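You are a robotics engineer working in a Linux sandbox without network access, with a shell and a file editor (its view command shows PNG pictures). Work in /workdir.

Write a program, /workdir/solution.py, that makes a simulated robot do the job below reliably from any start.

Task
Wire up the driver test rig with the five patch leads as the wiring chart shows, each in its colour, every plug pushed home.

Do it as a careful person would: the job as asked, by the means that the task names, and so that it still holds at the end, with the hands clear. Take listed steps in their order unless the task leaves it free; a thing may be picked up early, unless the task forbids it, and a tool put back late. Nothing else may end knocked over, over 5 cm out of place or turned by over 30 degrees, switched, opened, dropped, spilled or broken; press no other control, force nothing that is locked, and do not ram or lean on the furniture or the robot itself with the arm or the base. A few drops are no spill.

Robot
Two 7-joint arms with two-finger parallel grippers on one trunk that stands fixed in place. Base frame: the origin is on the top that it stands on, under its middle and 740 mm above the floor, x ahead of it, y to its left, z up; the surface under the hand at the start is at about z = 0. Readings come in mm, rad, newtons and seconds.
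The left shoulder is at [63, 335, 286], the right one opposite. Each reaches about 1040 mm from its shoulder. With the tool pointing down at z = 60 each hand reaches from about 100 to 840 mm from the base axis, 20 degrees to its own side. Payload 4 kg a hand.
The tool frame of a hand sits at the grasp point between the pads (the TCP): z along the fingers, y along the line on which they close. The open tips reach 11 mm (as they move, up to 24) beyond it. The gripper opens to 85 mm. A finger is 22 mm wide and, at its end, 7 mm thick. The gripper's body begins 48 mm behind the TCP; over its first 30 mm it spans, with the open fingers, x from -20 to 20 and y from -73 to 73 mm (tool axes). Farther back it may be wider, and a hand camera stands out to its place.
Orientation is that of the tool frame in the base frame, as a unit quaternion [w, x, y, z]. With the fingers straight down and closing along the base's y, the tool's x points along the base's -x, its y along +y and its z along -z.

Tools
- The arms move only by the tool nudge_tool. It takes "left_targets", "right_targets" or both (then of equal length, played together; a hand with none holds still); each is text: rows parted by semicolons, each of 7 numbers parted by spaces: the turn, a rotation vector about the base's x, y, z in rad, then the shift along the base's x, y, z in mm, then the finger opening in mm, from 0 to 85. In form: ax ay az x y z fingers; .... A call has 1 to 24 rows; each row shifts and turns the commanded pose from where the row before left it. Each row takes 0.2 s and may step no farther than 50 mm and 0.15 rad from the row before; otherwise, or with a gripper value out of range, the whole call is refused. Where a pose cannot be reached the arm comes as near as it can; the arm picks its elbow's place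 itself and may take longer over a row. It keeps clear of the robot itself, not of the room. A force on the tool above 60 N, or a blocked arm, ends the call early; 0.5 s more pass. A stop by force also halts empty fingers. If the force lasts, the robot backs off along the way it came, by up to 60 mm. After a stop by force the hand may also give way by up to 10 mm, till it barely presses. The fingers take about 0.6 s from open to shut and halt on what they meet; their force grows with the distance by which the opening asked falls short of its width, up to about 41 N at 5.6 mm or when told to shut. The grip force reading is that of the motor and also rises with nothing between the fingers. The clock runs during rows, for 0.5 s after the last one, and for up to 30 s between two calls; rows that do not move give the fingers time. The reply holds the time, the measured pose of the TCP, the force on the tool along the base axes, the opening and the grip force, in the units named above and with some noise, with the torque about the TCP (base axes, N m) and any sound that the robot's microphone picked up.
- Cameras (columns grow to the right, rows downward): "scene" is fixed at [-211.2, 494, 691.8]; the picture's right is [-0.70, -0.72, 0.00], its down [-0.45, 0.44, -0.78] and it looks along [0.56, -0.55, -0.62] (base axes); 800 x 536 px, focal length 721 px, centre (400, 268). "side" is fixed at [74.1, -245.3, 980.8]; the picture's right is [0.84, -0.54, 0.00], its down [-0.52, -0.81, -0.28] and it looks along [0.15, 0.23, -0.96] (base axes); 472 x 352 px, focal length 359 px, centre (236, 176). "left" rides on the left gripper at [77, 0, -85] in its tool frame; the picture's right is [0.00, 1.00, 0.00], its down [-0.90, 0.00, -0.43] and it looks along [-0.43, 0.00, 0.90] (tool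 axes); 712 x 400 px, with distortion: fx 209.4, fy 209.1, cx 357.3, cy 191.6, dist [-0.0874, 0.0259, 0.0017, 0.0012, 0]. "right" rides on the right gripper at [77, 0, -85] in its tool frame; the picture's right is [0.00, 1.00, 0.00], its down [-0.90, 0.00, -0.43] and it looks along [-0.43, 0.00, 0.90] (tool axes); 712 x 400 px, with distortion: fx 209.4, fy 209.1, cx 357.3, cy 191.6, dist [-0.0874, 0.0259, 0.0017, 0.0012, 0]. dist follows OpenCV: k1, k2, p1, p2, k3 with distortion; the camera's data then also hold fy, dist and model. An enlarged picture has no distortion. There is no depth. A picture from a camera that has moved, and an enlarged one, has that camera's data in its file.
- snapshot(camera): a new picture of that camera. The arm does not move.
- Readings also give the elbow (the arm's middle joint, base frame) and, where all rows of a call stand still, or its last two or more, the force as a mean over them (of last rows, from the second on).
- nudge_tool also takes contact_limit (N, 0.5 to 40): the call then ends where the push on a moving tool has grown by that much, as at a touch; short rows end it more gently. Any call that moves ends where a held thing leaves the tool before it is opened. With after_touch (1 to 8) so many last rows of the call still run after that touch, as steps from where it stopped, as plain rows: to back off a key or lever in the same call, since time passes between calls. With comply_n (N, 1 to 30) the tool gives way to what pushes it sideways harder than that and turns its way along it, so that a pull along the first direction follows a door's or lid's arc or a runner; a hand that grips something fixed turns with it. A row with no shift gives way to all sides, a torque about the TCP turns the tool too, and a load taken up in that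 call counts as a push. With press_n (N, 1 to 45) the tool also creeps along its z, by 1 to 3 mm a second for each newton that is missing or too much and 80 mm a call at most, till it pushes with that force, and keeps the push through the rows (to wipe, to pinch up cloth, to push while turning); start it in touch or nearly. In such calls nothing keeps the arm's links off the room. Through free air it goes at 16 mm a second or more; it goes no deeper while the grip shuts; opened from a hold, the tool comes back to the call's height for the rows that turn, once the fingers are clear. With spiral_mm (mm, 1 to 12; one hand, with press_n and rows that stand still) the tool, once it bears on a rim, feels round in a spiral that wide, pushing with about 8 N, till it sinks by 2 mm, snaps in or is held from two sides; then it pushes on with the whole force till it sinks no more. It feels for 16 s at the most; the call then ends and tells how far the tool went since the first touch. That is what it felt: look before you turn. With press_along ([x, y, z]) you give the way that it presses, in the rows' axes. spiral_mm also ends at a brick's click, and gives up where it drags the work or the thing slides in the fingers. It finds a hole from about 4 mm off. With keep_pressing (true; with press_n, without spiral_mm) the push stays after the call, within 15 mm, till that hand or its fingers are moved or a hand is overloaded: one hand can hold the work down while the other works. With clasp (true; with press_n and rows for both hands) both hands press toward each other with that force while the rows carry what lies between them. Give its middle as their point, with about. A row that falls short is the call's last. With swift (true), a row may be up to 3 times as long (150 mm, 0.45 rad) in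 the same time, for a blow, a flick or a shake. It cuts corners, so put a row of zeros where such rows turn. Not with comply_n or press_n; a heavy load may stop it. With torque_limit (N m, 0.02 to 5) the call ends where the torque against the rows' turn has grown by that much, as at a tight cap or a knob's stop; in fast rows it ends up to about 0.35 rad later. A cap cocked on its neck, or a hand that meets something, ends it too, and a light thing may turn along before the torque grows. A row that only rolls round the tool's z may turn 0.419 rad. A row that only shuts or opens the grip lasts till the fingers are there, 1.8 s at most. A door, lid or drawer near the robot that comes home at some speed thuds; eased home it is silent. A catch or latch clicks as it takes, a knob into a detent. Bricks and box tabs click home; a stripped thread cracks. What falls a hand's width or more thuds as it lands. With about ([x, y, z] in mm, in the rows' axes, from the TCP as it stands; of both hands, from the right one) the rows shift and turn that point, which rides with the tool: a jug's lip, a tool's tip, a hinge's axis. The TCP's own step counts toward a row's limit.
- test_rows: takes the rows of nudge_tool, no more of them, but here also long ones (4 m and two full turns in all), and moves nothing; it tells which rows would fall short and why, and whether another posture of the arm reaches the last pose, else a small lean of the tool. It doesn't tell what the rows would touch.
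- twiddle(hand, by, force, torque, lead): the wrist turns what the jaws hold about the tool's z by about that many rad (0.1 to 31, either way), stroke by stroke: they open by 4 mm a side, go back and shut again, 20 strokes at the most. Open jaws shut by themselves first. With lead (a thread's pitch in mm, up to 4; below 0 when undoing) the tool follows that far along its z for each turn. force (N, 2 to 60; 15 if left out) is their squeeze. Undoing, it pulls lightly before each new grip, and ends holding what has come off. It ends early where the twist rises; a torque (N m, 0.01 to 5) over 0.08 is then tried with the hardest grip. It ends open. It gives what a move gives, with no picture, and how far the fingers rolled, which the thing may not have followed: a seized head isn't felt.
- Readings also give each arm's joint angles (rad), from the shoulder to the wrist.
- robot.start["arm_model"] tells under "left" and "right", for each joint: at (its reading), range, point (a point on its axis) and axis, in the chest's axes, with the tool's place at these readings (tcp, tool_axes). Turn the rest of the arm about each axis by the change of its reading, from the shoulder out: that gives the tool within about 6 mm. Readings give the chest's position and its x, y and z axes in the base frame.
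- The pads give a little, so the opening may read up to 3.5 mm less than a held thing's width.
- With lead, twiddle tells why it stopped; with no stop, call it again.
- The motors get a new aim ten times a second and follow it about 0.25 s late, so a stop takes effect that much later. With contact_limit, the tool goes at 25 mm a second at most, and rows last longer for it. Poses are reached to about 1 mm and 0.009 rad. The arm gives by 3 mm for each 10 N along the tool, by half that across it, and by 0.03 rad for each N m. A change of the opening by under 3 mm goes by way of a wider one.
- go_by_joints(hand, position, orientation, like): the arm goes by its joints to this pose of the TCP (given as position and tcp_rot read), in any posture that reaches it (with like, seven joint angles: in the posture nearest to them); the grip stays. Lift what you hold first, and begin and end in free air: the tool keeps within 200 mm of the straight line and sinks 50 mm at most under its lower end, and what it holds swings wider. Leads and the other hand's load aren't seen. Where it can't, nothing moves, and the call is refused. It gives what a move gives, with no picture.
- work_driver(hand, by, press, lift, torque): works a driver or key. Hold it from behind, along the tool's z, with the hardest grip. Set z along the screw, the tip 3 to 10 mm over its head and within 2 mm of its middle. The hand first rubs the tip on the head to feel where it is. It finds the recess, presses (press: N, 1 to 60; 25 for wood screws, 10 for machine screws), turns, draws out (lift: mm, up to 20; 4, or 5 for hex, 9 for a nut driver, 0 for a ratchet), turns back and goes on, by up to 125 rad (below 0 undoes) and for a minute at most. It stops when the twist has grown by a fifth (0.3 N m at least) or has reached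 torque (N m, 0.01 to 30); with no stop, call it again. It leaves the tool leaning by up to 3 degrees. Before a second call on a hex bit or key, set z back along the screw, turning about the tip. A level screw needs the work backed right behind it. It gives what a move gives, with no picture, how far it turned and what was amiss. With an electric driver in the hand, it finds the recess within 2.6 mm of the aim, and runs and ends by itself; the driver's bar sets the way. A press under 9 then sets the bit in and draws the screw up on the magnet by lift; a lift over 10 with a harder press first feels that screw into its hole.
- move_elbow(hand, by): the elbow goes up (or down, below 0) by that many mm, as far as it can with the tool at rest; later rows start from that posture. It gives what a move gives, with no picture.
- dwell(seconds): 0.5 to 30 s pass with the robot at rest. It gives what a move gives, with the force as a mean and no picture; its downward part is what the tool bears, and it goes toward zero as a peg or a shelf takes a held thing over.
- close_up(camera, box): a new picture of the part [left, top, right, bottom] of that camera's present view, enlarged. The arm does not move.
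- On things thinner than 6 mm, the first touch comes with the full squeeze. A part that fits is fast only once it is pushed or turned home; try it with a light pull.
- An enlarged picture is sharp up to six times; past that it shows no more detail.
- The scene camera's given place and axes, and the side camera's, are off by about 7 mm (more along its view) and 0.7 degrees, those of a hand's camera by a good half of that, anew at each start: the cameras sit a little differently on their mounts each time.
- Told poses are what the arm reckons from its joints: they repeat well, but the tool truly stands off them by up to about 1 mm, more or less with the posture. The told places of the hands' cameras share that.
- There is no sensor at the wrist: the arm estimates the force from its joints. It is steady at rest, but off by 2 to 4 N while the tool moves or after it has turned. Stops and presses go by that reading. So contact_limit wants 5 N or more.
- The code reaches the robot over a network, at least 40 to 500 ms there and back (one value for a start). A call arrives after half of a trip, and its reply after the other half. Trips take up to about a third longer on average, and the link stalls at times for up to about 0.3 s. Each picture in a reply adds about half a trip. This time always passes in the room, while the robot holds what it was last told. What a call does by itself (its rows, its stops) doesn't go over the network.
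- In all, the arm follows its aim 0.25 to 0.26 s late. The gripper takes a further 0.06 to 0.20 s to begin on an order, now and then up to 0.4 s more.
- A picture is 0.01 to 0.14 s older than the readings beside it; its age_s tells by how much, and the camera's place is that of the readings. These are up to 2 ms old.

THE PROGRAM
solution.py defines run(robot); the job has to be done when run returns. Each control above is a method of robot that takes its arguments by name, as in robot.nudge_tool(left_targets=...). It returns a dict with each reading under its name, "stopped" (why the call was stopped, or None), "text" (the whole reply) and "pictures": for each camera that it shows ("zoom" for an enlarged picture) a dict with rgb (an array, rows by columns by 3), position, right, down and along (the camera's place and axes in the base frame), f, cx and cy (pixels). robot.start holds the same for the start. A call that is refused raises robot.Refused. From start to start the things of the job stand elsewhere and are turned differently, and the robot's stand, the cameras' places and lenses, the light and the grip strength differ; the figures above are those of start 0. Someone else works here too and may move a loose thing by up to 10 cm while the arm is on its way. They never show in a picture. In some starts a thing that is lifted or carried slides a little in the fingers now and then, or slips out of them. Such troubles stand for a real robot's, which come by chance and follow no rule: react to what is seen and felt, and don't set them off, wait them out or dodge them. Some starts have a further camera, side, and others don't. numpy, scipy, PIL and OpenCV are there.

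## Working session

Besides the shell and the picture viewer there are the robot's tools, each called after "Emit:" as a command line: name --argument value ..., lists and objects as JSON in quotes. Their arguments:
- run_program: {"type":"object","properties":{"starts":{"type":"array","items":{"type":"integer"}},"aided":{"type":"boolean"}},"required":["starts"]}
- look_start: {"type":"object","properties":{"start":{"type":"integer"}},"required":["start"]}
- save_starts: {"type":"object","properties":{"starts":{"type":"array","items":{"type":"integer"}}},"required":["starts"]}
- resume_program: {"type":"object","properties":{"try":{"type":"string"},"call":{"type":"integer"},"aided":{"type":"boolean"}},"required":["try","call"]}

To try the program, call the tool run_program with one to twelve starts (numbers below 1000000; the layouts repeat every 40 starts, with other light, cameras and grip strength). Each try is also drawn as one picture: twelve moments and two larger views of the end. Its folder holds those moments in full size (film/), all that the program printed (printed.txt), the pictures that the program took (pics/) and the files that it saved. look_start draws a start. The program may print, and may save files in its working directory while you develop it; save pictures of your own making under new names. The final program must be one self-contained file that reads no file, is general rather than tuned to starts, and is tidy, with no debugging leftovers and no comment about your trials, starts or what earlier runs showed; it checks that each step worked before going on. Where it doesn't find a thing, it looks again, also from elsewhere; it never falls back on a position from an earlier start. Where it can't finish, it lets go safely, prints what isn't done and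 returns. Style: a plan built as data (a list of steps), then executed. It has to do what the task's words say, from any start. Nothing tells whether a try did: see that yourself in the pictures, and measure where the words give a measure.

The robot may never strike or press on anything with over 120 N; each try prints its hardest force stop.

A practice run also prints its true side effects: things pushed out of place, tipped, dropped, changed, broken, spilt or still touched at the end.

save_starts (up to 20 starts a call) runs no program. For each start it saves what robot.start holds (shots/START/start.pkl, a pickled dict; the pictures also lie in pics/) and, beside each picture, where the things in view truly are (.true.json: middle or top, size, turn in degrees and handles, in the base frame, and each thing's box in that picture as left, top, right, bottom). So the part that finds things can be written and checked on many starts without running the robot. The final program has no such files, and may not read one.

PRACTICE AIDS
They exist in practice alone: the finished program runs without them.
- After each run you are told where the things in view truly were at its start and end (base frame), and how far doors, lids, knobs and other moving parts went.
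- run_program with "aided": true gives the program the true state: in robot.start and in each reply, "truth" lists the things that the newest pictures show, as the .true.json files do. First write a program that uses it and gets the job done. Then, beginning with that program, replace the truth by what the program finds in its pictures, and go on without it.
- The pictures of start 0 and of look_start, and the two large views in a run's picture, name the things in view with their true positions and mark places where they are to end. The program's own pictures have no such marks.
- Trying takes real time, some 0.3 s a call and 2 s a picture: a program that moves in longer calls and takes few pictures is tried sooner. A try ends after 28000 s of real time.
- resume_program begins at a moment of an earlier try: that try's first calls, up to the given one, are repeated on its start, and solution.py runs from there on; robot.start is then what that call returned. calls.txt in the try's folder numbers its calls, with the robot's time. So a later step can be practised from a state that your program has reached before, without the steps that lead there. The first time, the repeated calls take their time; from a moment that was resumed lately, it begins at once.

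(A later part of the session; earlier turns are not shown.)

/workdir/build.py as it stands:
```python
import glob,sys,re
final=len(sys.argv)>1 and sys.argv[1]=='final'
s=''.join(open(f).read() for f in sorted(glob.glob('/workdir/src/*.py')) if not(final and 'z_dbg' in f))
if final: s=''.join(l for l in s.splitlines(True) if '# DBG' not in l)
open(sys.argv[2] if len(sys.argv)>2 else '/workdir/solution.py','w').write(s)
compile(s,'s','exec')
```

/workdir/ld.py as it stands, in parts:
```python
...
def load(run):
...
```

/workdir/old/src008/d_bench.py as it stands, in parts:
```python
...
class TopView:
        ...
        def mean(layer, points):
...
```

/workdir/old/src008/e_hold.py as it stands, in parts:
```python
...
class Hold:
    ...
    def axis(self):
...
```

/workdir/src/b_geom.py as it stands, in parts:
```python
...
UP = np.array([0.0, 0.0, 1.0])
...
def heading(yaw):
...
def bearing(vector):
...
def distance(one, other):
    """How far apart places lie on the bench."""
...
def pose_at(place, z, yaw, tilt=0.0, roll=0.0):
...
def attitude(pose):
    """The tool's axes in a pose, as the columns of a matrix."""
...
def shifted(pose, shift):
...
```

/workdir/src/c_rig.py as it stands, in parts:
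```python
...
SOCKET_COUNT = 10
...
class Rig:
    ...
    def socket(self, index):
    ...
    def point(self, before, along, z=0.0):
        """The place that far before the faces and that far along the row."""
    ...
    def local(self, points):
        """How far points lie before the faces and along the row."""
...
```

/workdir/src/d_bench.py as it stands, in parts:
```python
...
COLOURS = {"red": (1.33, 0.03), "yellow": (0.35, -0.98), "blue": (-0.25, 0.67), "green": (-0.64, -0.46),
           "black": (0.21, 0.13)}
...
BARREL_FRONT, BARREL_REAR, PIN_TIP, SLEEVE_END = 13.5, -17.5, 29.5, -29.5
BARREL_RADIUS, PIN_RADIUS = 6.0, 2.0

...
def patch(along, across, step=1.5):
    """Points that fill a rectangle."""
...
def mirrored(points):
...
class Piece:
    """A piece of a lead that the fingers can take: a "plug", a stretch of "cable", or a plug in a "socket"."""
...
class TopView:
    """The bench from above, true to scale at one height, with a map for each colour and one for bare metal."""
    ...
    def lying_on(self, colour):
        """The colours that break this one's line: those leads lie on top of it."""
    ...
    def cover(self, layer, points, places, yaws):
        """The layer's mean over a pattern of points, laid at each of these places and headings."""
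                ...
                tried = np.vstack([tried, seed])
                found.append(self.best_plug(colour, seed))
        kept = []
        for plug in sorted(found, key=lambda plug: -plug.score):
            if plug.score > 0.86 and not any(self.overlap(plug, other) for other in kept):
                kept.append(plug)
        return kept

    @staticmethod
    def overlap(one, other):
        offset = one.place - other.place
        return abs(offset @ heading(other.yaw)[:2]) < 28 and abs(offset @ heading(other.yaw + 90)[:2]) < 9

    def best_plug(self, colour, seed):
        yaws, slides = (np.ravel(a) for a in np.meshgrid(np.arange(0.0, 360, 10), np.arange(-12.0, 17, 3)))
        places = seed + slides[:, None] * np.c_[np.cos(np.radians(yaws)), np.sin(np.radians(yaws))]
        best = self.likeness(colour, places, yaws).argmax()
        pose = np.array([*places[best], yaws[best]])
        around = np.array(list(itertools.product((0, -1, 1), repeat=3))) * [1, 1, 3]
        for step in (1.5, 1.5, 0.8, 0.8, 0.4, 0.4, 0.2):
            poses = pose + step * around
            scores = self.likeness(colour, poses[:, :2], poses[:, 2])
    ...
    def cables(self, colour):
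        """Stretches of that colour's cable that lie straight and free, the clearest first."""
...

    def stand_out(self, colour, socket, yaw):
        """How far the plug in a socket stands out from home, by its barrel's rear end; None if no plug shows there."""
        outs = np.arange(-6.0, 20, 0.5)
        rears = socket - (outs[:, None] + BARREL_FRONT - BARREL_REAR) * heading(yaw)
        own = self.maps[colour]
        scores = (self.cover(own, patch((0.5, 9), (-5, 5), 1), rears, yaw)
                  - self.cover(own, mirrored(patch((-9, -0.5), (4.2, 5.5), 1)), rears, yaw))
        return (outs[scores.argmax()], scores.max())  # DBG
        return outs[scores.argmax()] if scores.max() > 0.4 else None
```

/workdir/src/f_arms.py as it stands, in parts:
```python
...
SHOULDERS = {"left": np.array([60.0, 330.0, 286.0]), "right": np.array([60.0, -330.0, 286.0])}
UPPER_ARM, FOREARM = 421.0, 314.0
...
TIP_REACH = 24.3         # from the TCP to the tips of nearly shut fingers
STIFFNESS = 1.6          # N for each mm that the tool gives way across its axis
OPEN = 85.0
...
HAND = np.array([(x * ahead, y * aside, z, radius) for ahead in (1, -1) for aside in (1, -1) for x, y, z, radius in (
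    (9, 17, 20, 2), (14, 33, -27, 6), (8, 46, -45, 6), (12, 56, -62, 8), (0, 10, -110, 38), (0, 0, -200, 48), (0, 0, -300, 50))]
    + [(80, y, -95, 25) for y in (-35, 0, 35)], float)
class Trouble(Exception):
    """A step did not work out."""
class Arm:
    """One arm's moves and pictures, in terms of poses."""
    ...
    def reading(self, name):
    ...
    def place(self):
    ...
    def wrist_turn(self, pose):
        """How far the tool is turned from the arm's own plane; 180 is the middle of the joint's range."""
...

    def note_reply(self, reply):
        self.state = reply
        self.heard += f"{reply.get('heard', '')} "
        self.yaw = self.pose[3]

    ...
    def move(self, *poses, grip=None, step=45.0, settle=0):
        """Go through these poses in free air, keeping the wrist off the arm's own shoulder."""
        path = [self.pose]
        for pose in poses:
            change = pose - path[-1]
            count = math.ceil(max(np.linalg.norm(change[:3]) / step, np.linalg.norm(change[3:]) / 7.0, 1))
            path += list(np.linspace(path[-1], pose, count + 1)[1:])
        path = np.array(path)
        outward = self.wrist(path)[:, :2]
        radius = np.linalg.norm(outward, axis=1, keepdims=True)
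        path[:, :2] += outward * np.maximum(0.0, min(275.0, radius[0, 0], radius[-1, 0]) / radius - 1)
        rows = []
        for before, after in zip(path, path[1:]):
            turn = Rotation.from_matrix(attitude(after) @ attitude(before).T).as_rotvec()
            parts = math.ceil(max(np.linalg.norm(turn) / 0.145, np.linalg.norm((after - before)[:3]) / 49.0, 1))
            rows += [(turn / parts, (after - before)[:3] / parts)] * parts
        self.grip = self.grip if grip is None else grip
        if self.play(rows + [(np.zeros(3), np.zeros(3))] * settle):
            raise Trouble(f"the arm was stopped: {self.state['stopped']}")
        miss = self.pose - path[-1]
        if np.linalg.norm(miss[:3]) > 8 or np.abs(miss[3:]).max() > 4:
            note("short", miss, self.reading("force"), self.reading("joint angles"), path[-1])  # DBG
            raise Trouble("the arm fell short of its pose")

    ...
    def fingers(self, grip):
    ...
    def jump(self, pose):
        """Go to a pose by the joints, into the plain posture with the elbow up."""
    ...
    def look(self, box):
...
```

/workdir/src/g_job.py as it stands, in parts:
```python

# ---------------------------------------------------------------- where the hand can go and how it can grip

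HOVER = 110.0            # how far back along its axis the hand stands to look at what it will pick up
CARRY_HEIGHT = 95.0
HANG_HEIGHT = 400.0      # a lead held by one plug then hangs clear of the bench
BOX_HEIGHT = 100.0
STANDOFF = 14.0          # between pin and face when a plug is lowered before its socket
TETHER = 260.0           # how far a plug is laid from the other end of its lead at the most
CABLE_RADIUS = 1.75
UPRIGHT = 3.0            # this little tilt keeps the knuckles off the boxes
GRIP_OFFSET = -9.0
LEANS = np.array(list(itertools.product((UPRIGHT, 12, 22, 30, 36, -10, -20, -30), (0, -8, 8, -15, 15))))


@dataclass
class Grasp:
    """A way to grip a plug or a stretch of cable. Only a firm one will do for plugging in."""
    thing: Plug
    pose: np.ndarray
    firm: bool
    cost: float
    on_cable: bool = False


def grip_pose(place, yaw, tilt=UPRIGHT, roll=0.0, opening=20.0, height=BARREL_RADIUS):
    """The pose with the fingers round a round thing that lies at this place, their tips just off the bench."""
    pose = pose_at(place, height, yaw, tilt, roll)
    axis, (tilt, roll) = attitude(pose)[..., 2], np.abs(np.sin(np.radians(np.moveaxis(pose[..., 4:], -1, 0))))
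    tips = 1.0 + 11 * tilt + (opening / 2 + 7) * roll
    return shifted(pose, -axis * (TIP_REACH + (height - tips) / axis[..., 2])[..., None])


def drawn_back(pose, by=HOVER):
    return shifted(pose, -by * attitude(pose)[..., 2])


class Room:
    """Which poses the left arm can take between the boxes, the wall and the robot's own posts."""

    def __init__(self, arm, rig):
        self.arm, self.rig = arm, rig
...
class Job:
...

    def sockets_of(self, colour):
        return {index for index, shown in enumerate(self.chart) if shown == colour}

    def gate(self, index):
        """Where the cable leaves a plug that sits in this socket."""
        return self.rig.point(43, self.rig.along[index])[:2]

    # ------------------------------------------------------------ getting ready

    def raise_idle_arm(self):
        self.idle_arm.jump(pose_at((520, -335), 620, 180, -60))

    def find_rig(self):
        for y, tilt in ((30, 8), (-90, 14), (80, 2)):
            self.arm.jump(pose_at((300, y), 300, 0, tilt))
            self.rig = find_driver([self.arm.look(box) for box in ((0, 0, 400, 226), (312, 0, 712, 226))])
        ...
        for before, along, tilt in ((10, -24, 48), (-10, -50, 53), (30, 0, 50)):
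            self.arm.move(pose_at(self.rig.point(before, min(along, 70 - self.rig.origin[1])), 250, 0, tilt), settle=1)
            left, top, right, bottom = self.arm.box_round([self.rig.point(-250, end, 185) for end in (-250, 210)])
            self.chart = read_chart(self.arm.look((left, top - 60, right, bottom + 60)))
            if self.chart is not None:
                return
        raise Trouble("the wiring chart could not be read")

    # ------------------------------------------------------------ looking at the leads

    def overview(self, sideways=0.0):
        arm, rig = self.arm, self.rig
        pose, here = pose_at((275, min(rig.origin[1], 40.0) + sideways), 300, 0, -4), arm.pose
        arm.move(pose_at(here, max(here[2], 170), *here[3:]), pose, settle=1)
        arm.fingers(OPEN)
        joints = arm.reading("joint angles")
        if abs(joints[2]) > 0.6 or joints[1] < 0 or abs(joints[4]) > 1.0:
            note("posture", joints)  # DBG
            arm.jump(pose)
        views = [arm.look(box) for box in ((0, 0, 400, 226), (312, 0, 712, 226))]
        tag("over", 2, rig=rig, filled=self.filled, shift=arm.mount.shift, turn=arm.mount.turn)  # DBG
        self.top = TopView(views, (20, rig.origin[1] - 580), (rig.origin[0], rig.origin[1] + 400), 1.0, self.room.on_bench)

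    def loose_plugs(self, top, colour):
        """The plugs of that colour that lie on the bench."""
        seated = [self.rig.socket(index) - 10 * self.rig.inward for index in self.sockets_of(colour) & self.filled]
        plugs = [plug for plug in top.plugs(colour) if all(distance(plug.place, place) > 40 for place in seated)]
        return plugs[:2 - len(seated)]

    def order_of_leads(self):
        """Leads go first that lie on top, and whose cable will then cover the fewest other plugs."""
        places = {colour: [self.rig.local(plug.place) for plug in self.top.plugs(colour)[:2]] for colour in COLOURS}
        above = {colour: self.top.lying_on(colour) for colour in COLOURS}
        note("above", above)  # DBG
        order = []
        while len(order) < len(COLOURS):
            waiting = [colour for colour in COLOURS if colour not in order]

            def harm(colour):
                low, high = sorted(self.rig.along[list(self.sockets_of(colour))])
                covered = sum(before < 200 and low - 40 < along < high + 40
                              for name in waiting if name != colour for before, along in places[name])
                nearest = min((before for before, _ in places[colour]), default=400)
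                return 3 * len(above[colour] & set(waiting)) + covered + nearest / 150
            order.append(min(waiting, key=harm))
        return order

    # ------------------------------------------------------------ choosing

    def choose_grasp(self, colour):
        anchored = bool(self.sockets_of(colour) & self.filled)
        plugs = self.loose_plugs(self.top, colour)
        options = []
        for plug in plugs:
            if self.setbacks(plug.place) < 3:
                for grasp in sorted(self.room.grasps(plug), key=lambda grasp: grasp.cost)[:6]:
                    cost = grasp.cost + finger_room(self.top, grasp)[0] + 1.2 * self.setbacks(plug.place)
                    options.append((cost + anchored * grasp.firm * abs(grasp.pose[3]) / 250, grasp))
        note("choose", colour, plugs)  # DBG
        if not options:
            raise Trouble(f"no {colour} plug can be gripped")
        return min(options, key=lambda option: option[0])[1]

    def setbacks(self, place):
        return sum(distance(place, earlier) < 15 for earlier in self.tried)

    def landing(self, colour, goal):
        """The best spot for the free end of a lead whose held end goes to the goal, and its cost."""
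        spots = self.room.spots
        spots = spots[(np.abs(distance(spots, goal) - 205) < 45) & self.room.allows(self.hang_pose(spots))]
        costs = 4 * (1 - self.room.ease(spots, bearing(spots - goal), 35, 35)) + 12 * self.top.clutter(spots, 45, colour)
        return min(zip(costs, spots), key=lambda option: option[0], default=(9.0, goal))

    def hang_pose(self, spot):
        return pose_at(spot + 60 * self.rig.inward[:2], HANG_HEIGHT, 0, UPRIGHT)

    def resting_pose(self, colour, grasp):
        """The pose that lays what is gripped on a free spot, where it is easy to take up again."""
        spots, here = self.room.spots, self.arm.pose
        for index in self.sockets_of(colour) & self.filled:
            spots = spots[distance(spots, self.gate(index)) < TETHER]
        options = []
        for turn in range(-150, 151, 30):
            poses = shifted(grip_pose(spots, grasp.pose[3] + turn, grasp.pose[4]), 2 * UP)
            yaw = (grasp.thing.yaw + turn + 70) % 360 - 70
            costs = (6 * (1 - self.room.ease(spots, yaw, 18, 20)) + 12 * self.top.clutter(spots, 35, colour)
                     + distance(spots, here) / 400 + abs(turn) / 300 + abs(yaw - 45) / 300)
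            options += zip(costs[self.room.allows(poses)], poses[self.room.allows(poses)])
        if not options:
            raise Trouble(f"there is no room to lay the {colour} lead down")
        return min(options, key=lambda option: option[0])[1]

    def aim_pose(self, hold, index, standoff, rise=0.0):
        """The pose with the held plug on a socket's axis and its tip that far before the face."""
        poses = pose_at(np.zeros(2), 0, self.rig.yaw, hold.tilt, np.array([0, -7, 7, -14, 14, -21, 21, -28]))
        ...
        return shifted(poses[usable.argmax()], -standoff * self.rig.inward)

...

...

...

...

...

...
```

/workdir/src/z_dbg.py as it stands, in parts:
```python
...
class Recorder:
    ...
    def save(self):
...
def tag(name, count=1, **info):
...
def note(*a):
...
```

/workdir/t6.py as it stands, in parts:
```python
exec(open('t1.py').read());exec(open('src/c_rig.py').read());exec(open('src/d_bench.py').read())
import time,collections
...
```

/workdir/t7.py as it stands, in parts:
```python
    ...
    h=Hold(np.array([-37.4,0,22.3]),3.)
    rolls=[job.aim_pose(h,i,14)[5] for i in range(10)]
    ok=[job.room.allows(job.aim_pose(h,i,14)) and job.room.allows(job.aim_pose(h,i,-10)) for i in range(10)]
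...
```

View /workdir/tmp/a.png

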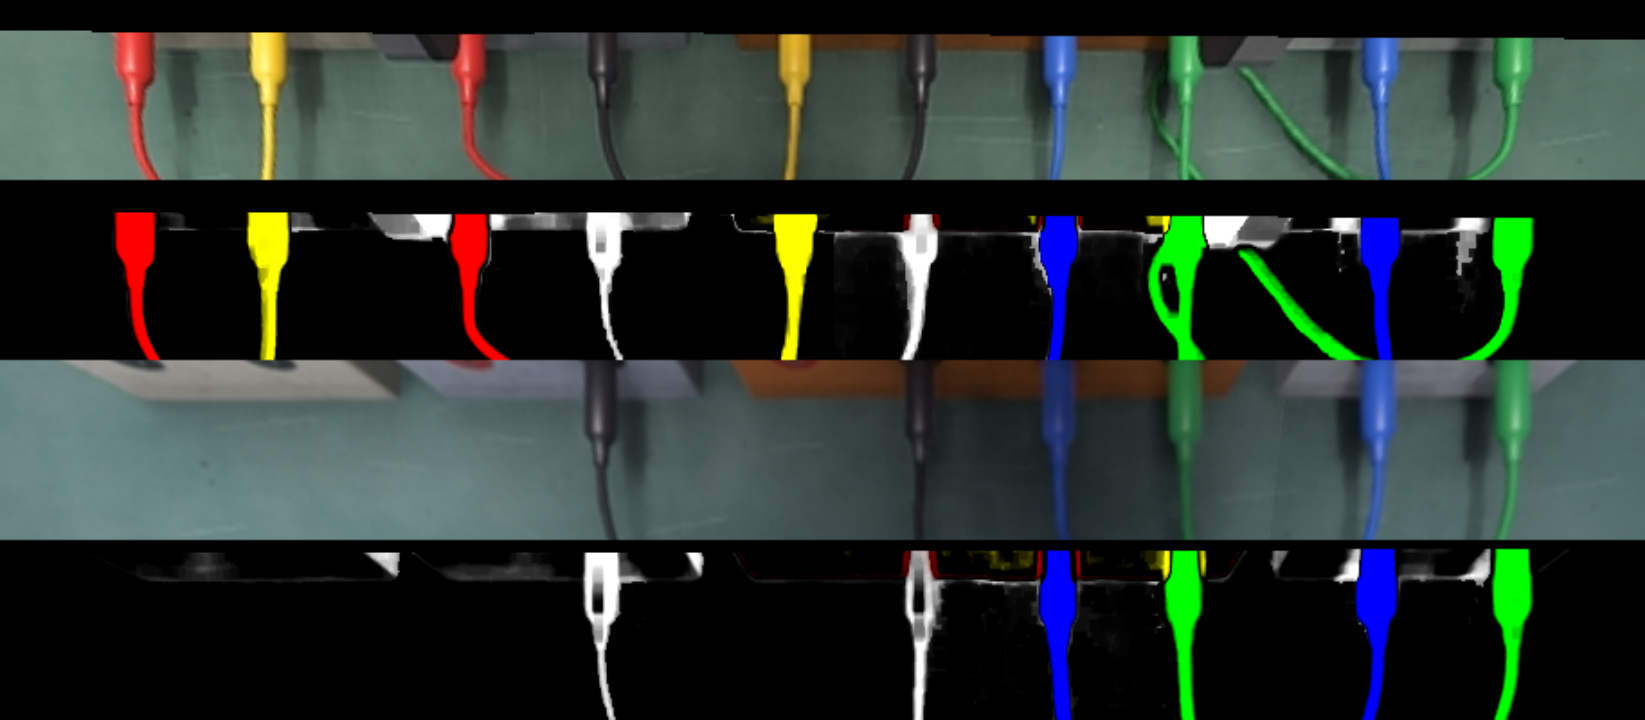

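```bash
cd /workdir && cp -r src old/src010 && python3 - <<'E'
s=open('src/d_bench.py').read()
a=s.index('    def stand_out')
s=s[:a]+'''    def stand_out(self, colour, socket, yaw):
        """How far the plug in a socket stands out from home, by its barrel's rear end; endless if none shows there."""
        outs = np.arange(-8.0, 16, 0.5)
        rears = socket - (outs[:, None] + BARREL_FRONT - BARREL_REAR + TAPER) * heading(yaw)
        own = self.maps[colour]
        scores = (self.cover(own, patch((0.5, 9), (-5, 5), 1), rears, yaw)
                  - self.cover(own, mirrored(patch((-9, -0.5), (4.2, 5.5), 1)), rears, yaw))
        return outs[scores.argmax()] if scores.max() > 0.33 else math.inf
'''
s=s.replace("BARREL_RADIUS, PIN_RADIUS = 6.0, 2.0","PIN_LENGTH, TAPER = PIN_TIP - BARREL_FRONT, 4.5\nBARREL_RADIUS, CABLE_RADIUS = 6.0, 1.75")
open('src/d_bench.py','w').write(s)

s=open('src/f_arms.py').read()
s=s.replace('''        outward = self.wrist(path)[:, :2]
        radius = np.linalg.norm(outward, axis=1, keepdims=True)
        path[:, :2] += outward * np.maximum(0.0, min(275.0, radius[0, 0], radius[-1, 0]) / radius - 1)
''','''        wrist = self.wrist(path)
        radius = distance(wrist, np.zeros(2))
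        lack = np.maximum(275.0, self.least_radius(wrist[:, 2]) + 5) - radius
        lack -= np.linspace(max(lack[0], 0), max(lack[-1], 0), len(path))
        path[:, :2] += wrist[:, :2] * (np.maximum(lack, 0) / radius)[:, None]
''')
s=s.replace('''    def note_reply(''','''    @staticmethod
    def least_radius(height):
        """How far out the wrist must be at this height above the shoulder, or the elbow would swing over."""
        return 30 + np.sqrt(np.maximum(FOREARM ** 2 - (height - UPPER_ARM) ** 2, 0))

    def note_reply(''')
open('src/f_arms.py','w').write(s)

s=open('src/g_job.py').read()
a=s.index('    # ------------------------------------------------------------ getting ready')
b=s.index('    # ------------------------------------------------------------ looking at the leads')
ready=s[a:b]
new='''

# ---------------------------------------------------------------- where the hand can go and how it can grip

HOVER = 110.0            # how far back along its axis the hand stands to look at what it will pick up
CARRY_HEIGHT = 95.0
HANG_HEIGHT = 400.0      # a lead held by one plug then hangs clear of the bench
BOX_HEIGHT = 100.0
STANDOFF = 14.0          # between pin and face when a plug is lowered before its socket
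TETHER = 260.0           # how far a plug is laid from the other end of its lead at the most
UPRIGHT = 3.0            # this little tilt keeps the knuckles off the boxes
GRIP_OFFSET = -9.0
LEANS = np.array(list(itertools.product((UPRIGHT, 12, 22, 30, 36, -10, -20, -30), (0, -8, 8, -15, 15))))


@dataclass
class Grasp:
    """A way to grip a piece of a lead. Only a firm one will do for plugging in."""
    piece: Piece
    pose: np.ndarray
    firm: bool
    cost: float


@dataclass
class Hold:
    """A held plug's pin tip in the tool frame, and the tool's tilt at which that plug is level."""
    tip: np.ndarray
    tilt: float


def grip_pose(place, yaw, tilt=UPRIGHT, roll=0.0, opening=20.0, height=BARREL_RADIUS):
    """The pose with the fingers round a round thing that lies at this place, their tips just off the bench."""
    pose = pose_at(place, height, yaw, tilt, roll)
    axis, (tilt, roll) = attitude(pose)[..., 2], np.abs(np.sin(np.radians(np.moveaxis(pose[..., 4:], -1, 0))))
    tips = 1.0 + 11 * tilt + (opening / 2 + 7) * roll
    return shifted(pose, -axis * (TIP_REACH + (height - tips) / axis[..., 2])[..., None])


def hold_of(piece, pose):
    """How a plug that lies on the bench sits in a hand that grips it in this pose."""
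    tip = (np.append(piece.place, BARREL_RADIUS) + PIN_TIP * heading(piece.yaw) - pose[:3]) @ attitude(pose)
    return Hold(tip * [1, 0, 1], pose[4])


def drawn_back(pose, by=HOVER):
    return shifted(pose, -by * attitude(pose)[..., 2])


class Room:
    """Which poses the left arm can take between the boxes, the wall and the robot's own posts."""

    def __init__(self, arm, rig):
        self.arm, self.rig = arm, rig
        before, along = np.meshgrid(np.arange(100.0, 281, 20), np.arange(-340.0, 341, 20))
        self.spots = rig.point(before.ravel(), along.ravel())[:, :2]

    def allows(self, pose):
        wrist, turn = self.arm.wrist(pose), self.arm.wrist_turn(pose)
        stretch, plane = np.linalg.norm(wrist, axis=-1), heading(bearing(wrist) + 90)
        balls, radii = pose[..., None, :3] + HAND[:, :3] @ np.swapaxes(attitude(pose), -1, -2), HAND[:, 3]
        before, along = self.rig.local(balls)
        low = balls[..., 2] - radii
        clear = (((before > radii + 3) | (low > BOX_HEIGHT)) & (along > radii - 570) & ((along < 380 - radii) | (low > 120))
                 & ((low > 12) | (radii < 10)) & (distance(balls, np.zeros(2)) > radii + 50))
        for post in SHOULDERS.values():
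            clear &= distance(balls, post) > radii + 66
        out = distance(wrist, np.zeros(2)) > np.maximum(235, self.arm.least_radius(wrist[..., 2]))
        return (clear.all(-1) & out & (stretch > 258) & (stretch < 700) & (turn > -12) & (turn < 320)
                & (np.abs(plane @ self.arm.shoulder) > 110))

    def first_allowed(self, poses):
        """Of each row of poses the first that the arm can take, and whether there is one."""
        allowed = self.allows(poses)
        return np.take_along_axis(poses, allowed.argmax(-1)[..., None, None], -2)[..., 0, :], allowed.any(-1)

    def on_bench(self, points):
        before, along = self.rig.local(points)
        posts = [distance(points, post) > 55 for post in SHOULDERS.values()] + [distance(points, np.zeros(2)) > 70]
        return (before > 5) & (along > -580) & (along < 400) & np.all(posts, axis=0)

    def ease(self, places, yaws, spread, turn):
        """How sure it is, from 0 to 1, that a plug laid about there can be gripped upright."""
        hits = []
        for (x, y), error in itertools.product(((1, 0), (-1, 0), (0, 1), (0, -1)), (-turn, 0, turn)):
            yaw = (yaws + error + 70) % 360 - 70
            hits.append(self.allows(grip_pose(places + spread * np.array([x, y]), yaw)) * np.where(yaw > 200, 0.7, 1.0))
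        return np.mean(hits, axis=0)

    def grasps(self, piece):
        """All the ways to grip this piece: upright or leaning, from either end."""
        on_cable = piece.kind == "cable"
        for turn in (0, 360, 180, -180):
            forward = turn % 360 == 0 and not on_cable
            offsets = forward * GRIP_OFFSET + LEANS[:, :1] / 7
            poses = grip_pose(piece.place + offsets * heading(piece.yaw + turn)[:2], piece.yaw + turn, *LEANS.T,
                              height=CABLE_RADIUS if on_cable else BARREL_RADIUS)
            usable = self.allows(poses) & self.allows(drawn_back(poses))
            if on_cable:
                usable &= (np.abs(poses[:, 4]) < 15) & (poses[:, 5] == 0)
            for pose in poses[usable]:
                firm = forward and 0 < pose[4] < 15 and abs(pose[5]) < 10
                yield Grasp(piece, pose, firm, abs(pose[4] - UPRIGHT) / 25 + abs(pose[5]) / 12 + 2.0 * (not firm))

    def aim_pose(self, hold, index, standoff, rise=0.0):
        """The pose with the held plug on a socket's axis and its tip that far before the face."""
        inward = self.rig.inward
        poses = pose_at(np.zeros(2), 0, self.rig.yaw, hold.tilt, np.array([0, -7, 7, -14, 14, -21, 21, -28]))
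        poses = shifted(poses, self.rig.socket(index) + rise * UP - attitude(poses) @ hold.tip)
        usable = self.allows(shifted(poses, 10 * inward)) & self.allows(shifted(poses, -STANDOFF * inward))
        return shifted(poses[usable.argmax()], -standoff * inward)

    def hang_pose(self, spots):
        """Poses from which a lead hangs down to these spots, and whether the arm can take them."""
        places = spots + 70 * self.rig.inward[:2]
        return self.first_allowed(pose_at(places[..., None, :], HANG_HEIGHT, 0, np.array([UPRIGHT, -10, -20, -30])))


def finger_room(top, grasp):
    """How much lies in the fingers' way at the least, with the opening and the slide along the piece that give that."""
    on_cable = grasp.piece.kind == "cable"
    own = CABLE_RADIUS + 1 if on_cable else BARREL_RADIUS
    openings = {20: 0.0, 17: 0.3} if on_cable or grasp.pose[5] else {24: 0.0, 20: 0.15, 17: 0.4, 32: 0.1}
    tips = drawn_back(grasp.pose, -20)
    choices = []
    for (opening, dislike), slide in itertools.product(openings.items(), (0, -3, 3)):
        bands = ((opening / 2 - 1, opening / 2 + 8.5), (own + 2, max(opening / 2, own + 3)))
        cost = sum(10 * top.cover(top.things, mirrored(patch((slide - 11, slide + 11), band, 1.0)), tips, tips[3]) for band in bands)
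        choices.append((cost + dislike + abs(slide) / 12, opening, slide))
    return min(choices)


# ---------------------------------------------------------------- the job

class Job:
    def __init__(self, robot):
        self.arm, self.idle_arm = Arm(robot, "left"), Arm(robot, "right")
        self.rig = self.room = self.chart = self.top = None
        self.filled = set()      # sockets whose plug snapped home
        self.doubtful = {}       # those of them whose plug no longer looks home, and how far it stands out
        self.usual = {}          # how far each of them seemed to stand out when it had just gone in
        self.pops = 0            # pops that are accounted for
        self.tried = []          # where the lead in work was gripped so far

    def sockets_of(self, colour):
        return {index for index, shown in enumerate(self.chart) if shown == colour}

    def wired(self, colour):
        return self.chart is not None and self.sockets_of(colour) <= self.filled - set(self.doubtful)

    def gate(self, index):
        """Where the cable leaves a plug that sits in this socket."""
        return self.rig.point(BARREL_FRONT - SLEEVE_END, self.rig.along[index])[:2]

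'''+ready+'''    # ------------------------------------------------------------ looking at the leads

    def overview(self, x=275.0, sideways=0.0, tilt=-4.0):
        """Look down on the whole bench and on the plugs in their sockets."""
        arm, rig = self.arm, self.rig
        pose, here = pose_at((x, min(rig.origin[1], 40.0) + sideways), 300, 0, tilt), arm.pose
        try:
            arm.move(pose_at(here, max(here[2], 170), *here[3:]), pose, settle=1)
        except Trouble as trouble:
            note("overview", trouble)  # DBG
            arm.jump(pose)
        arm.fingers(OPEN)
        joints = arm.reading("joint angles")
        if abs(joints[2]) > 0.6 or joints[1] < 0 or abs(joints[4]) > 1.0:
            arm.jump(pose)
        views = [arm.look(box) for box in ((0, 0, 400, 226), (312, 0, 712, 226))]
        tag("over", 2, rig=rig, filled=self.filled, shift=arm.mount.shift, turn=arm.mount.turn)  # DBG
        middle = rig.origin[:2]
        self.top = TopView(views, (20, middle[1] - 580), middle + (0, 400), 1.0, self.room.on_bench)
        if self.filled:
            self.check_sockets(TopView(views, middle - (150, 320), middle + (0, 320), 0.7, self.room.on_bench, rig.origin[2]))

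    def check_sockets(self, seats):
        """Note the plugs that seem to have come out; after a pop the least sign counts."""
        outs = {index: seats.stand_out(self.chart[index], self.rig.socket(index), self.rig.yaw) for index in self.filled}
        outs = {index: out - self.usual.setdefault(index, min(out, 3.5)) for index, out in outs.items()}
        self.doubtful.update({index: out for index, out in outs.items() if out > 4})
        if self.arm.heard.count("pop") > self.pops:
            worst = max(outs, key=outs.get)
            self.doubtful[worst], self.pops = outs[worst], self.arm.heard.count("pop")
        if self.doubtful: note("DOUBT", self.doubtful, outs)  # DBG

    def loose_plugs(self, colour):
        """The plugs of that colour that lie on the bench."""
        seated = [self.rig.socket(index) - 10 * self.rig.inward for index in self.sockets_of(colour) & self.filled]
        plugs = [plug for plug in self.top.plugs(colour) if all(distance(plug.place, place) > 40 for place in seated)]
        return plugs[:2 - len(seated)]

    def order_of_leads(self):
        """Leads go first that lie on top, and whose cable will then cover the fewest other plugs."""
        places = {colour: [self.rig.local(plug.place) for plug in self.loose_plugs(colour)] for colour in COLOURS}
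        above = {colour: self.top.lying_on(colour) for colour in COLOURS}
        order = []
        while len(order) < len(COLOURS):
            waiting = [colour for colour in COLOURS if colour not in order]

            def harm(colour):
                low, high = sorted(self.rig.along[list(self.sockets_of(colour))])
                covered = sum(before < 200 and low - 40 < along < high + 40
                              for name in waiting if name != colour for before, along in places[name])
                nearest = min((before for before, _ in places[colour]), default=400)
                return 3 * len(above[colour] & set(waiting)) + covered + nearest / 150
            order.append(min(waiting, key=harm))
        note("order", order, {k: v for k, v in above.items() if v})  # DBG
        return order

    # ------------------------------------------------------------ choosing

    def setbacks(self, place):
        return sum(distance(place, earlier) < 15 for earlier in self.tried)

    def best_grasp(self, pieces):
        """The easiest way to grip one of these pieces, with all that counts against it as its cost."""
        options = [Grasp(piece, grasp.pose, grasp.firm, grasp.cost + finger_room(self.top, grasp)[0]
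                         + 1.5 * self.setbacks(piece.place) + grasp.firm * abs(grasp.pose[3]) / 250)
                   for piece in pieces if self.setbacks(piece.place) < 3
                   for grasp in sorted(self.room.grasps(piece), key=lambda grasp: grasp.cost)[:6]]
        return min(options, key=lambda grasp: grasp.cost, default=None)

    def seated_grasp(self, index):
        """The way to grip the plug that sits in this socket."""
        piece, out = Piece("socket", self.chart[index], self.rig.socket(index)[:2], self.rig.yaw), self.doubtful.get(index, 0.0)
        hold = hold_of(piece, grip_pose(piece.place + GRIP_OFFSET * self.rig.inward[:2], piece.yaw))
        return Grasp(piece, self.room.aim_pose(hold, index, (out if out < PIN_LENGTH else 4.0) - PIN_LENGTH), True, 0.0)

    def choose_grasp(self, colour):
        """Take a loose plug if one can be had; else lay the lead out anew, by its other plug or its cable."""
        for index in self.sockets_of(colour) & set(self.doubtful):
            return self.seated_grasp(index)
        for viewpoint in ((250, -170, -4), (330, 110, -14)):
            if not self.loose_plugs(colour):
                self.overview(*viewpoint)
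        grasp = self.best_grasp(self.loose_plugs(colour))
        note("choose", colour, [(p.place, p.yaw, p.score) for p in self.loose_plugs(colour)], grasp and grasp.cost)  # DBG
        if grasp is not None and grasp.cost < 7:
            return grasp
        for index in self.sockets_of(colour) & self.filled:
            return self.seated_grasp(index)
        grasp = self.best_grasp(self.top.cables(colour)[:40]) or grasp
        if grasp is None:
            raise Trouble(f"no part of the {colour} lead can be gripped")
        return grasp

    def landing(self, colour, goal):
        """The best spot for the free end of a lead whose held end goes to the goal, and its cost."""
        spots = self.room.spots
        costs = (4 * (1 - self.room.ease(spots, bearing(spots - goal), 35, 35)) + 12 * self.top.clutter(spots, 45, colour)
                 + np.maximum(np.abs(distance(spots, goal) - 205) - 40, 0) / 8 + 100 * ~self.room.hang_pose(spots)[1])
        return costs.min(), spots[costs.argmin()]

    def resting_pose(self, grasp):
        """The pose that lays what is gripped on a free spot, where it is easy to take up again."""
        spots, piece = self.room.spots, grasp.piece
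        for index in self.sockets_of(piece.colour) & self.filled:
            spots = spots[distance(spots, self.gate(index)) < TETHER]
        clutter = self.top.clutter(spots, 35, piece.colour)
        options = []
        for turn in range(-150, 151, 30):
            poses = shifted(grip_pose(spots, grasp.pose[3] + turn, grasp.pose[4]), 2 * UP)
            yaw = (piece.yaw + turn + 70) % 360 - 70
            costs = (6 * (1 - self.room.ease(spots, yaw, 18, 20)) + 12 * clutter + distance(spots, self.arm.place) / 400
                     + abs(turn) / 300 + abs(yaw - 45) / 300)
            allowed = self.room.allows(poses)
            options += zip(costs[allowed], poses[allowed])
        if not options:
            raise Trouble(f"there is no room to lay the {piece.colour} lead down")
        return min(options, key=lambda option: option[0])[1]

    # ------------------------------------------------------------ handling

    def close_on(self, pose, opening, gaps):
        """Lower the open fingers to this pose and shut them on something of that width."""
        arm = self.arm
        arm.move(drawn_back(pose, 80), drawn_back(pose, 23), grip=opening, step=35, settle=3)
        if arm.slide(pose[:3] - arm.place, step=5, contact_limit=8):
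            note("descent stopped", arm.place - pose[:3])  # DBG
            if arm.place[2] > pose[2] + 4:
                raise Trouble("the fingers landed on something")
            arm.slide(0.5 * UP)
        arm.fingers(0.0)
        note("grip", pose, opening, "gap", arm.gap)  # DBG
        return gaps[0] < arm.gap < gaps[1]

    def pick_up(self, grasp):
        """Look at the piece from close by and grip it where it then lies."""
        arm, seen = self.arm, grasp.piece
        hover = drawn_back(grasp.pose)
        hover = self.room.first_allowed(np.array([shifted(hover, 25 * heading(hover[3])), hover]))[0]
        arm.move(shifted(hover, 55 * UP), hover, settle=3)
        top = TopView([arm.look((200, 50, 514, 226))], seen.place - 100, seen.place + 100, 0.5, self.room.on_bench)
        tag("hover", grasp=grasp.pose)  # DBG
        pieces, period = (top.plugs(seen.colour), 360) if seen.kind == "plug" else (top.cables(seen.colour), 180)
        near = [piece for piece in pieces if distance(piece.place, seen.place) < 15 and (piece.yaw - seen.yaw + 20) % period < 40]
        if not near:
            raise Trouble(f"the {seen.kind} is not where it was seen")
        piece = min(near, key=lambda piece: distance(piece.place, seen.place))
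        grasp = min(self.room.grasps(piece), key=lambda new: np.abs(new.pose - grasp.pose)[3:].sum(), default=None)
        if grasp is None or abs(grasp.pose[3] - hover[3]) > 30:
            raise Trouble(f"the {seen.kind} lies out of reach")
        cost, opening, slide = finger_room(top, grasp)
        note("grasp", piece, "cost", cost, "firm", grasp.firm)  # DBG
        if not self.close_on(shifted(grasp.pose, slide * heading(grasp.pose[3])), opening, PLUG_GAPS if piece.kind == "plug" else CABLE_GAPS):
            raise Trouble(f"the fingers did not close on the {seen.kind} alone")
        return grasp, hold_of(piece, arm.pose)

    def unplug(self, grasp):
        """Draw a plug out of its socket."""
        arm, piece = self.arm, grasp.piece
        index = int(np.argmin([distance(self.rig.socket(index), piece.place) for index in range(SOCKET_COUNT)]))
        note("UNPLUG", index)  # DBG
        arm.move(shifted(drawn_back(grasp.pose), 55 * UP - 20 * self.rig.inward))
        held = self.close_on(grasp.pose, 26, PLUG_GAPS)
        if held or arm.gap < PLUG_GAPS[0]:
            self.filled.discard(index)
            self.doubtful.pop(index, None)
            self.usual[index] = self.usual.get(index, 0.0)
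        if not held:
            raise Trouble("no plug could be gripped in the socket")
        arm.slide(-(PIN_LENGTH + STANDOFF) * self.rig.inward, step=4, settle=2)
        self.pops = arm.heard.count("pop")
        return grasp, hold_of(piece, grip_pose(piece.place + GRIP_OFFSET * self.rig.inward[:2], piece.yaw))

    def holding(self):
        return self.arm.grip == 0 and self.arm.gap > CABLE_GAPS[0]

    def lifted(self):
        """Two poses that take the hand off the bench and away from the boxes."""
        here = self.arm.pose
        out = -max(0.0, 90 - self.rig.local(here)[0]) * self.rig.inward
        return shifted(drawn_back(here, 35), 0.3 * out), shifted(drawn_back(here, 35), out + 35 * UP)

    def lower_to(self, goal):
        self.arm.move(pose_at(goal, CARRY_HEIGHT, *goal[3:]), goal, step=28, settle=3)

    def let_go(self):
        self.arm.fingers(min(max(24.0, self.arm.gap + 6), OPEN))
        here = self.arm.pose
        out = -max(0.0, 45 - self.rig.local(here)[0]) * self.rig.inward
        self.arm.move(shifted(drawn_back(here, 20), 0.2 * out), shifted(drawn_back(here, 90), out))

    def plug_into(self, index, hold):
        """Feel the pin into the socket and push until the plug snaps home."""
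        arm, inward = self.arm, self.rig.inward

        def depth():
            return (arm.place + arm.tool @ hold.tip - self.rig.socket(index)) @ inward

        def push():
            return -arm.reading("force") @ inward
        def photo(name):  # DBG
            arm.look((290, 140, 424, 300)); tag(name, 1, hold=hold, index=index, rig=self.rig, shift=arm.mount.shift, turn=arm.mount.turn)  # DBG
        self.lower_to(self.room.aim_pose(hold, index, STANDOFF))
        photo("aim")  # DBG
        for rise in (0, 3, -3, 6, -6):
            near = self.room.aim_pose(hold, index, 5.0, rise)
            arm.move(near, step=8, settle=3)
            arm.slide(near[:3] - arm.place, settle=1)
            arm.slide(14 * inward, step=3, contact_limit=7)
            note("enter", index, "rise", rise, "roll", near[5], "depth", depth(), arm.reading("force"), "gap", arm.gap)  # DBG
            if depth() > 4.5:
                break
            photo("miss")  # DBG
            arm.slide(-(depth() + 5) * inward)
        else:
            raise Trouble("the pin missed the socket")
        earlier = arm.heard.count("snap")
        for force in (14, 20, 27):
            arm.slide((max(PIN_LENGTH - depth(), 0) + (force - push()) / STIFFNESS) * inward, step=3, settle=2, contact_limit=force + 8)
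            note("push", force, "depth", depth(), arm.reading("force"), arm.state.get("heard"), bool(arm.state["stopped"]))  # DBG
            if arm.heard.count("snap") > earlier:
                self.filled.add(index)
                break
        for _ in range(3):
            if abs(push()) > 2.5:
                arm.slide(-push() / STIFFNESS * inward, step=4, settle=2)
        if index not in self.filled:
            arm.slide(-(depth() + 10) * inward, step=4)
            raise Trouble("the plug did not snap home")
        self.arm.fingers(24.0)

    def put_down(self, goal):
        note("put down", goal)  # DBG
        if self.arm.place[2] < CARRY_HEIGHT - 10:
            self.arm.move(*self.lifted(), step=28)
        self.lower_to(goal)
        self.arm.fingers(24.0)

    def carry(self, grasp, hold):
        """Bring a gripped plug into a socket, or else to a better place. A loose lead is first lifted till it hangs free."""
        colour = grasp.piece.colour
        free = self.sockets_of(colour) - self.filled
        rest = None if grasp.firm else self.resting_pose(grasp)
        index, way = min(free), self.lifted()
        if len(free) == 2:
            landings = {index: self.landing(colour, self.gate(index) if grasp.firm else rest[:2]) for index in free}
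            index = min(landings, key=lambda index: landings[index][0])
            way += (self.room.hang_pose(landings[index][1])[0],)
            note("landing", index, landings[index], "hang", way[-1])  # DBG
        self.arm.move(*way, step=28, settle=3 * (len(free) == 2))
        if grasp.firm:
            self.plug_into(index, hold)
        else:
            self.put_down(rest)

    def move_one_plug(self, colour):
        grasp = self.choose_grasp(colour)
        self.tried.append(grasp.piece.place)
        try:
            grasp, hold = self.unplug(grasp) if grasp.piece.kind == "socket" else self.pick_up(grasp)
            try:
                self.carry(grasp, hold)
            except Trouble as trouble:
                note("holding", trouble, self.arm.gap, self.arm.pose)  # DBG
                self.arm.slide(np.zeros(3), settle=3)
                if self.holding():
                    self.put_down(self.resting_pose(grasp))
                raise
        finally:
            self.let_go()

    def wire(self, colour):
        """Go on with a lead until both its plugs have snapped home and are seen in their sockets."""
        self.tried = []
        for attempt in range(8):
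            if self.wired(colour):
                return
            try:
                self.move_one_plug(colour)
            except Trouble as trouble:
                note("TROUBLE", trouble)  # DBG
                print(f"The {colour} lead: {trouble}.")
            self.overview()

    def stand_clear(self):
        if self.room is not None and self.arm.place[2] < 250:
            self.let_go()


@dataclass
class Step:
    action: object
    arguments: tuple = ()


def execute(plan):
    for step in plan:
        step.action(*step.arguments)


def run(robot):
    robot = Recorder(robot)  # DBG
    job = Job(robot)
    try:
        execute([Step(job.raise_idle_arm), Step(job.find_rig), Step(job.measure_sockets), Step(job.read_wiring), Step(job.overview)])
        execute([Step(job.wire, (colour,)) for colour in 3 * job.order_of_leads()])
    except (Trouble, robot.Refused) as trouble:
        print(f"Stopped: {trouble}.")
    finally:  # DBG
        print(len(job.filled), [w for w in job.arm.heard.split() if w != "snap"])  # DBG
        robot.save()  # DBG
    missing = [colour for colour in COLOURS if not job.wired(colour)]
    print(f"Not wired: {', '.join(missing)}." if missing else "All five leads are wired.")
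'''
new=new.replace("GRIP_OFFSET = -9.0\n","GRIP_OFFSET = -9.0\nPLUG_GAPS, CABLE_GAPS = (9.3, 13.0), (0.7, 4.0)\n")
open('src/g_job.py','w').write(new)
E
python3 build.py && sed -i 's/Plug(c,/Piece("plug",c,/; s/job.aim_pose/job.room.aim_pose/g' t7.py && python3 t7.py | cut -c1-200 | head -12; python3 - <<'E'
import sys;sys.path.insert(0,'/workdir')
from ld import *
st,L=load('010_start0')
print(sorted(set(round(float(e[3]['left_finger_gap']),1) for e in L if 'left_finger_gap' in e[3])))
st,L=load('008_start22')
print(sorted(set(round(float(e[3]['left_finger_gap']),1) for e in L if 'left_finger_gap' in e[3]))[:20])
E
```

```text
0 435.5 13 []  
1 435.5 -87 ['black [ 326. -384.   29.   54.  -10.   -8.] False'] [0, 0, 0, 0, 0, 0, 0, 0, -7, -14] 
2 435.5 13 ['red [132. 265.  27.  95.  36.   0.] False', 'black [ 329. -288.   28.   72.    3.   -8.] True']  
3 435.5 13 ['red [243. 336.  29. 127.  12.   8.] True']  
4 435.5 13 ['red [217. 316.  27. 102.  36.   0.] False', 'blue [350. 214.  28. 104.   3.  -8.] True']  
5 435.5 -87 ['red [257. 197.  27.  67.  12.   0.] True', 'black [ 229. -319.   27.   91.  -10.    0.] False']  
6 385.5 -37 ['red [143. 164.  29.  98.  12.   8.] True']  
7 435.5 13 ['red [285. 298.  28.  91.   3.   8.] True']  
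8 385.5 -37 ['red [137. 190.  30.  71.  22.   8.] False']  
9 435.5 63 ['red [202. 371.  27. 119.  36.   0.] False', 'blue [345. 285.  28. 110.   3.  -8.] True']  
10 435.5 13 ['red [269. 359.  30.  86.  22.   8.] False']  
11 435.5 -37 ['green [340. -92.  28. 120.   3.  -8.] True', 'black [ 229. -319.   26.  -60.    3.    0.] False']  
[11.2, 23.5, 24.0, 24.4, 32.3, 84.7, 85.1]
[2.4, 2.8, 10.8, 11.2, 11.6, 16.4, 20.0, 20.4, 23.2, 23.6, 24.0, 24.4, 26.0, 30.0, 30.4, 84.8, 85.2]
```

```bash
cd /workdir && python3 - <<'E'
s=open('src/g_job.py').read()
def rep(a,b,n=1):
    global s
    assert s.count(a)==n,(a,s.count(a))
    s=s.replace(a,b)
rep('''        self.usual = {}          # how far each of them seemed to stand out when it had just gone in
''','''        self.outs = {}           # how far each of them stood out at the last look
        self.reseated = set()
''')
rep('''        outs = {index: out - self.usual.setdefault(index, min(out, 3.5)) for index, out in outs.items()}
        self.doubtful.update({index: out for index, out in outs.items() if out > 4})
        if self.arm.heard.count("pop") > self.pops:
            worst = max(outs, key=outs.get)
            self.doubtful[worst], self.pops = outs[worst], self.arm.heard.count("pop")
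''','''        popped = self.arm.heard.count("pop") > self.pops
        self.doubtful.update({index: out for index, out in outs.items() if out > 6 and (popped or index not in self.reseated)})
        if popped and not self.doubtful:
            worst = max(outs, key=lambda index: outs[index] - self.outs.get(index, 0.0))
            self.doubtful[worst] = outs[worst]
        self.outs, self.pops = outs, self.arm.heard.count("pop")
''')
rep('''            self.usual[index] = self.usual.get(index, 0.0)
''','''            self.reseated.add(index)
''')
rep('''            raise Trouble("the plug did not snap home")
        self.arm.fingers(24.0)
''','''            raise Trouble("the plug did not snap home")
''')
rep('''        self.lower_to(goal)
        self.arm.fingers(24.0)
''','''        self.lower_to(goal)

    def give_up(self, grasp):
        """Lay down what is still in the fingers, on a good spot if the arm gets there."""
        self.arm.slide(np.zeros(3), settle=3)
        if self.arm.gap > CABLE_GAPS[0]:
            try:
                self.put_down(self.resting_pose(grasp))
            except Trouble:
                self.arm.slide((32 - self.arm.place[2]) * UP, contact_limit=8)
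''')
rep('''                self.arm.slide(np.zeros(3), settle=3)
                if self.holding():
                    self.put_down(self.resting_pose(grasp))
''','''                self.give_up(grasp)
''')
rep('''    def holding(self):
        return self.arm.grip == 0 and self.arm.gap > CABLE_GAPS[0]

''','')
rep('''        photo("aim")  # DBG
''','''        photo("aim")  # DBG
        if arm.gap < PLUG_GAPS[0]:
            raise Trouble("the plug has slipped out of the fingers")
''')
open('src/g_job.py','w').write(s)
E
python3 build.py
```

```text
(no output)
```

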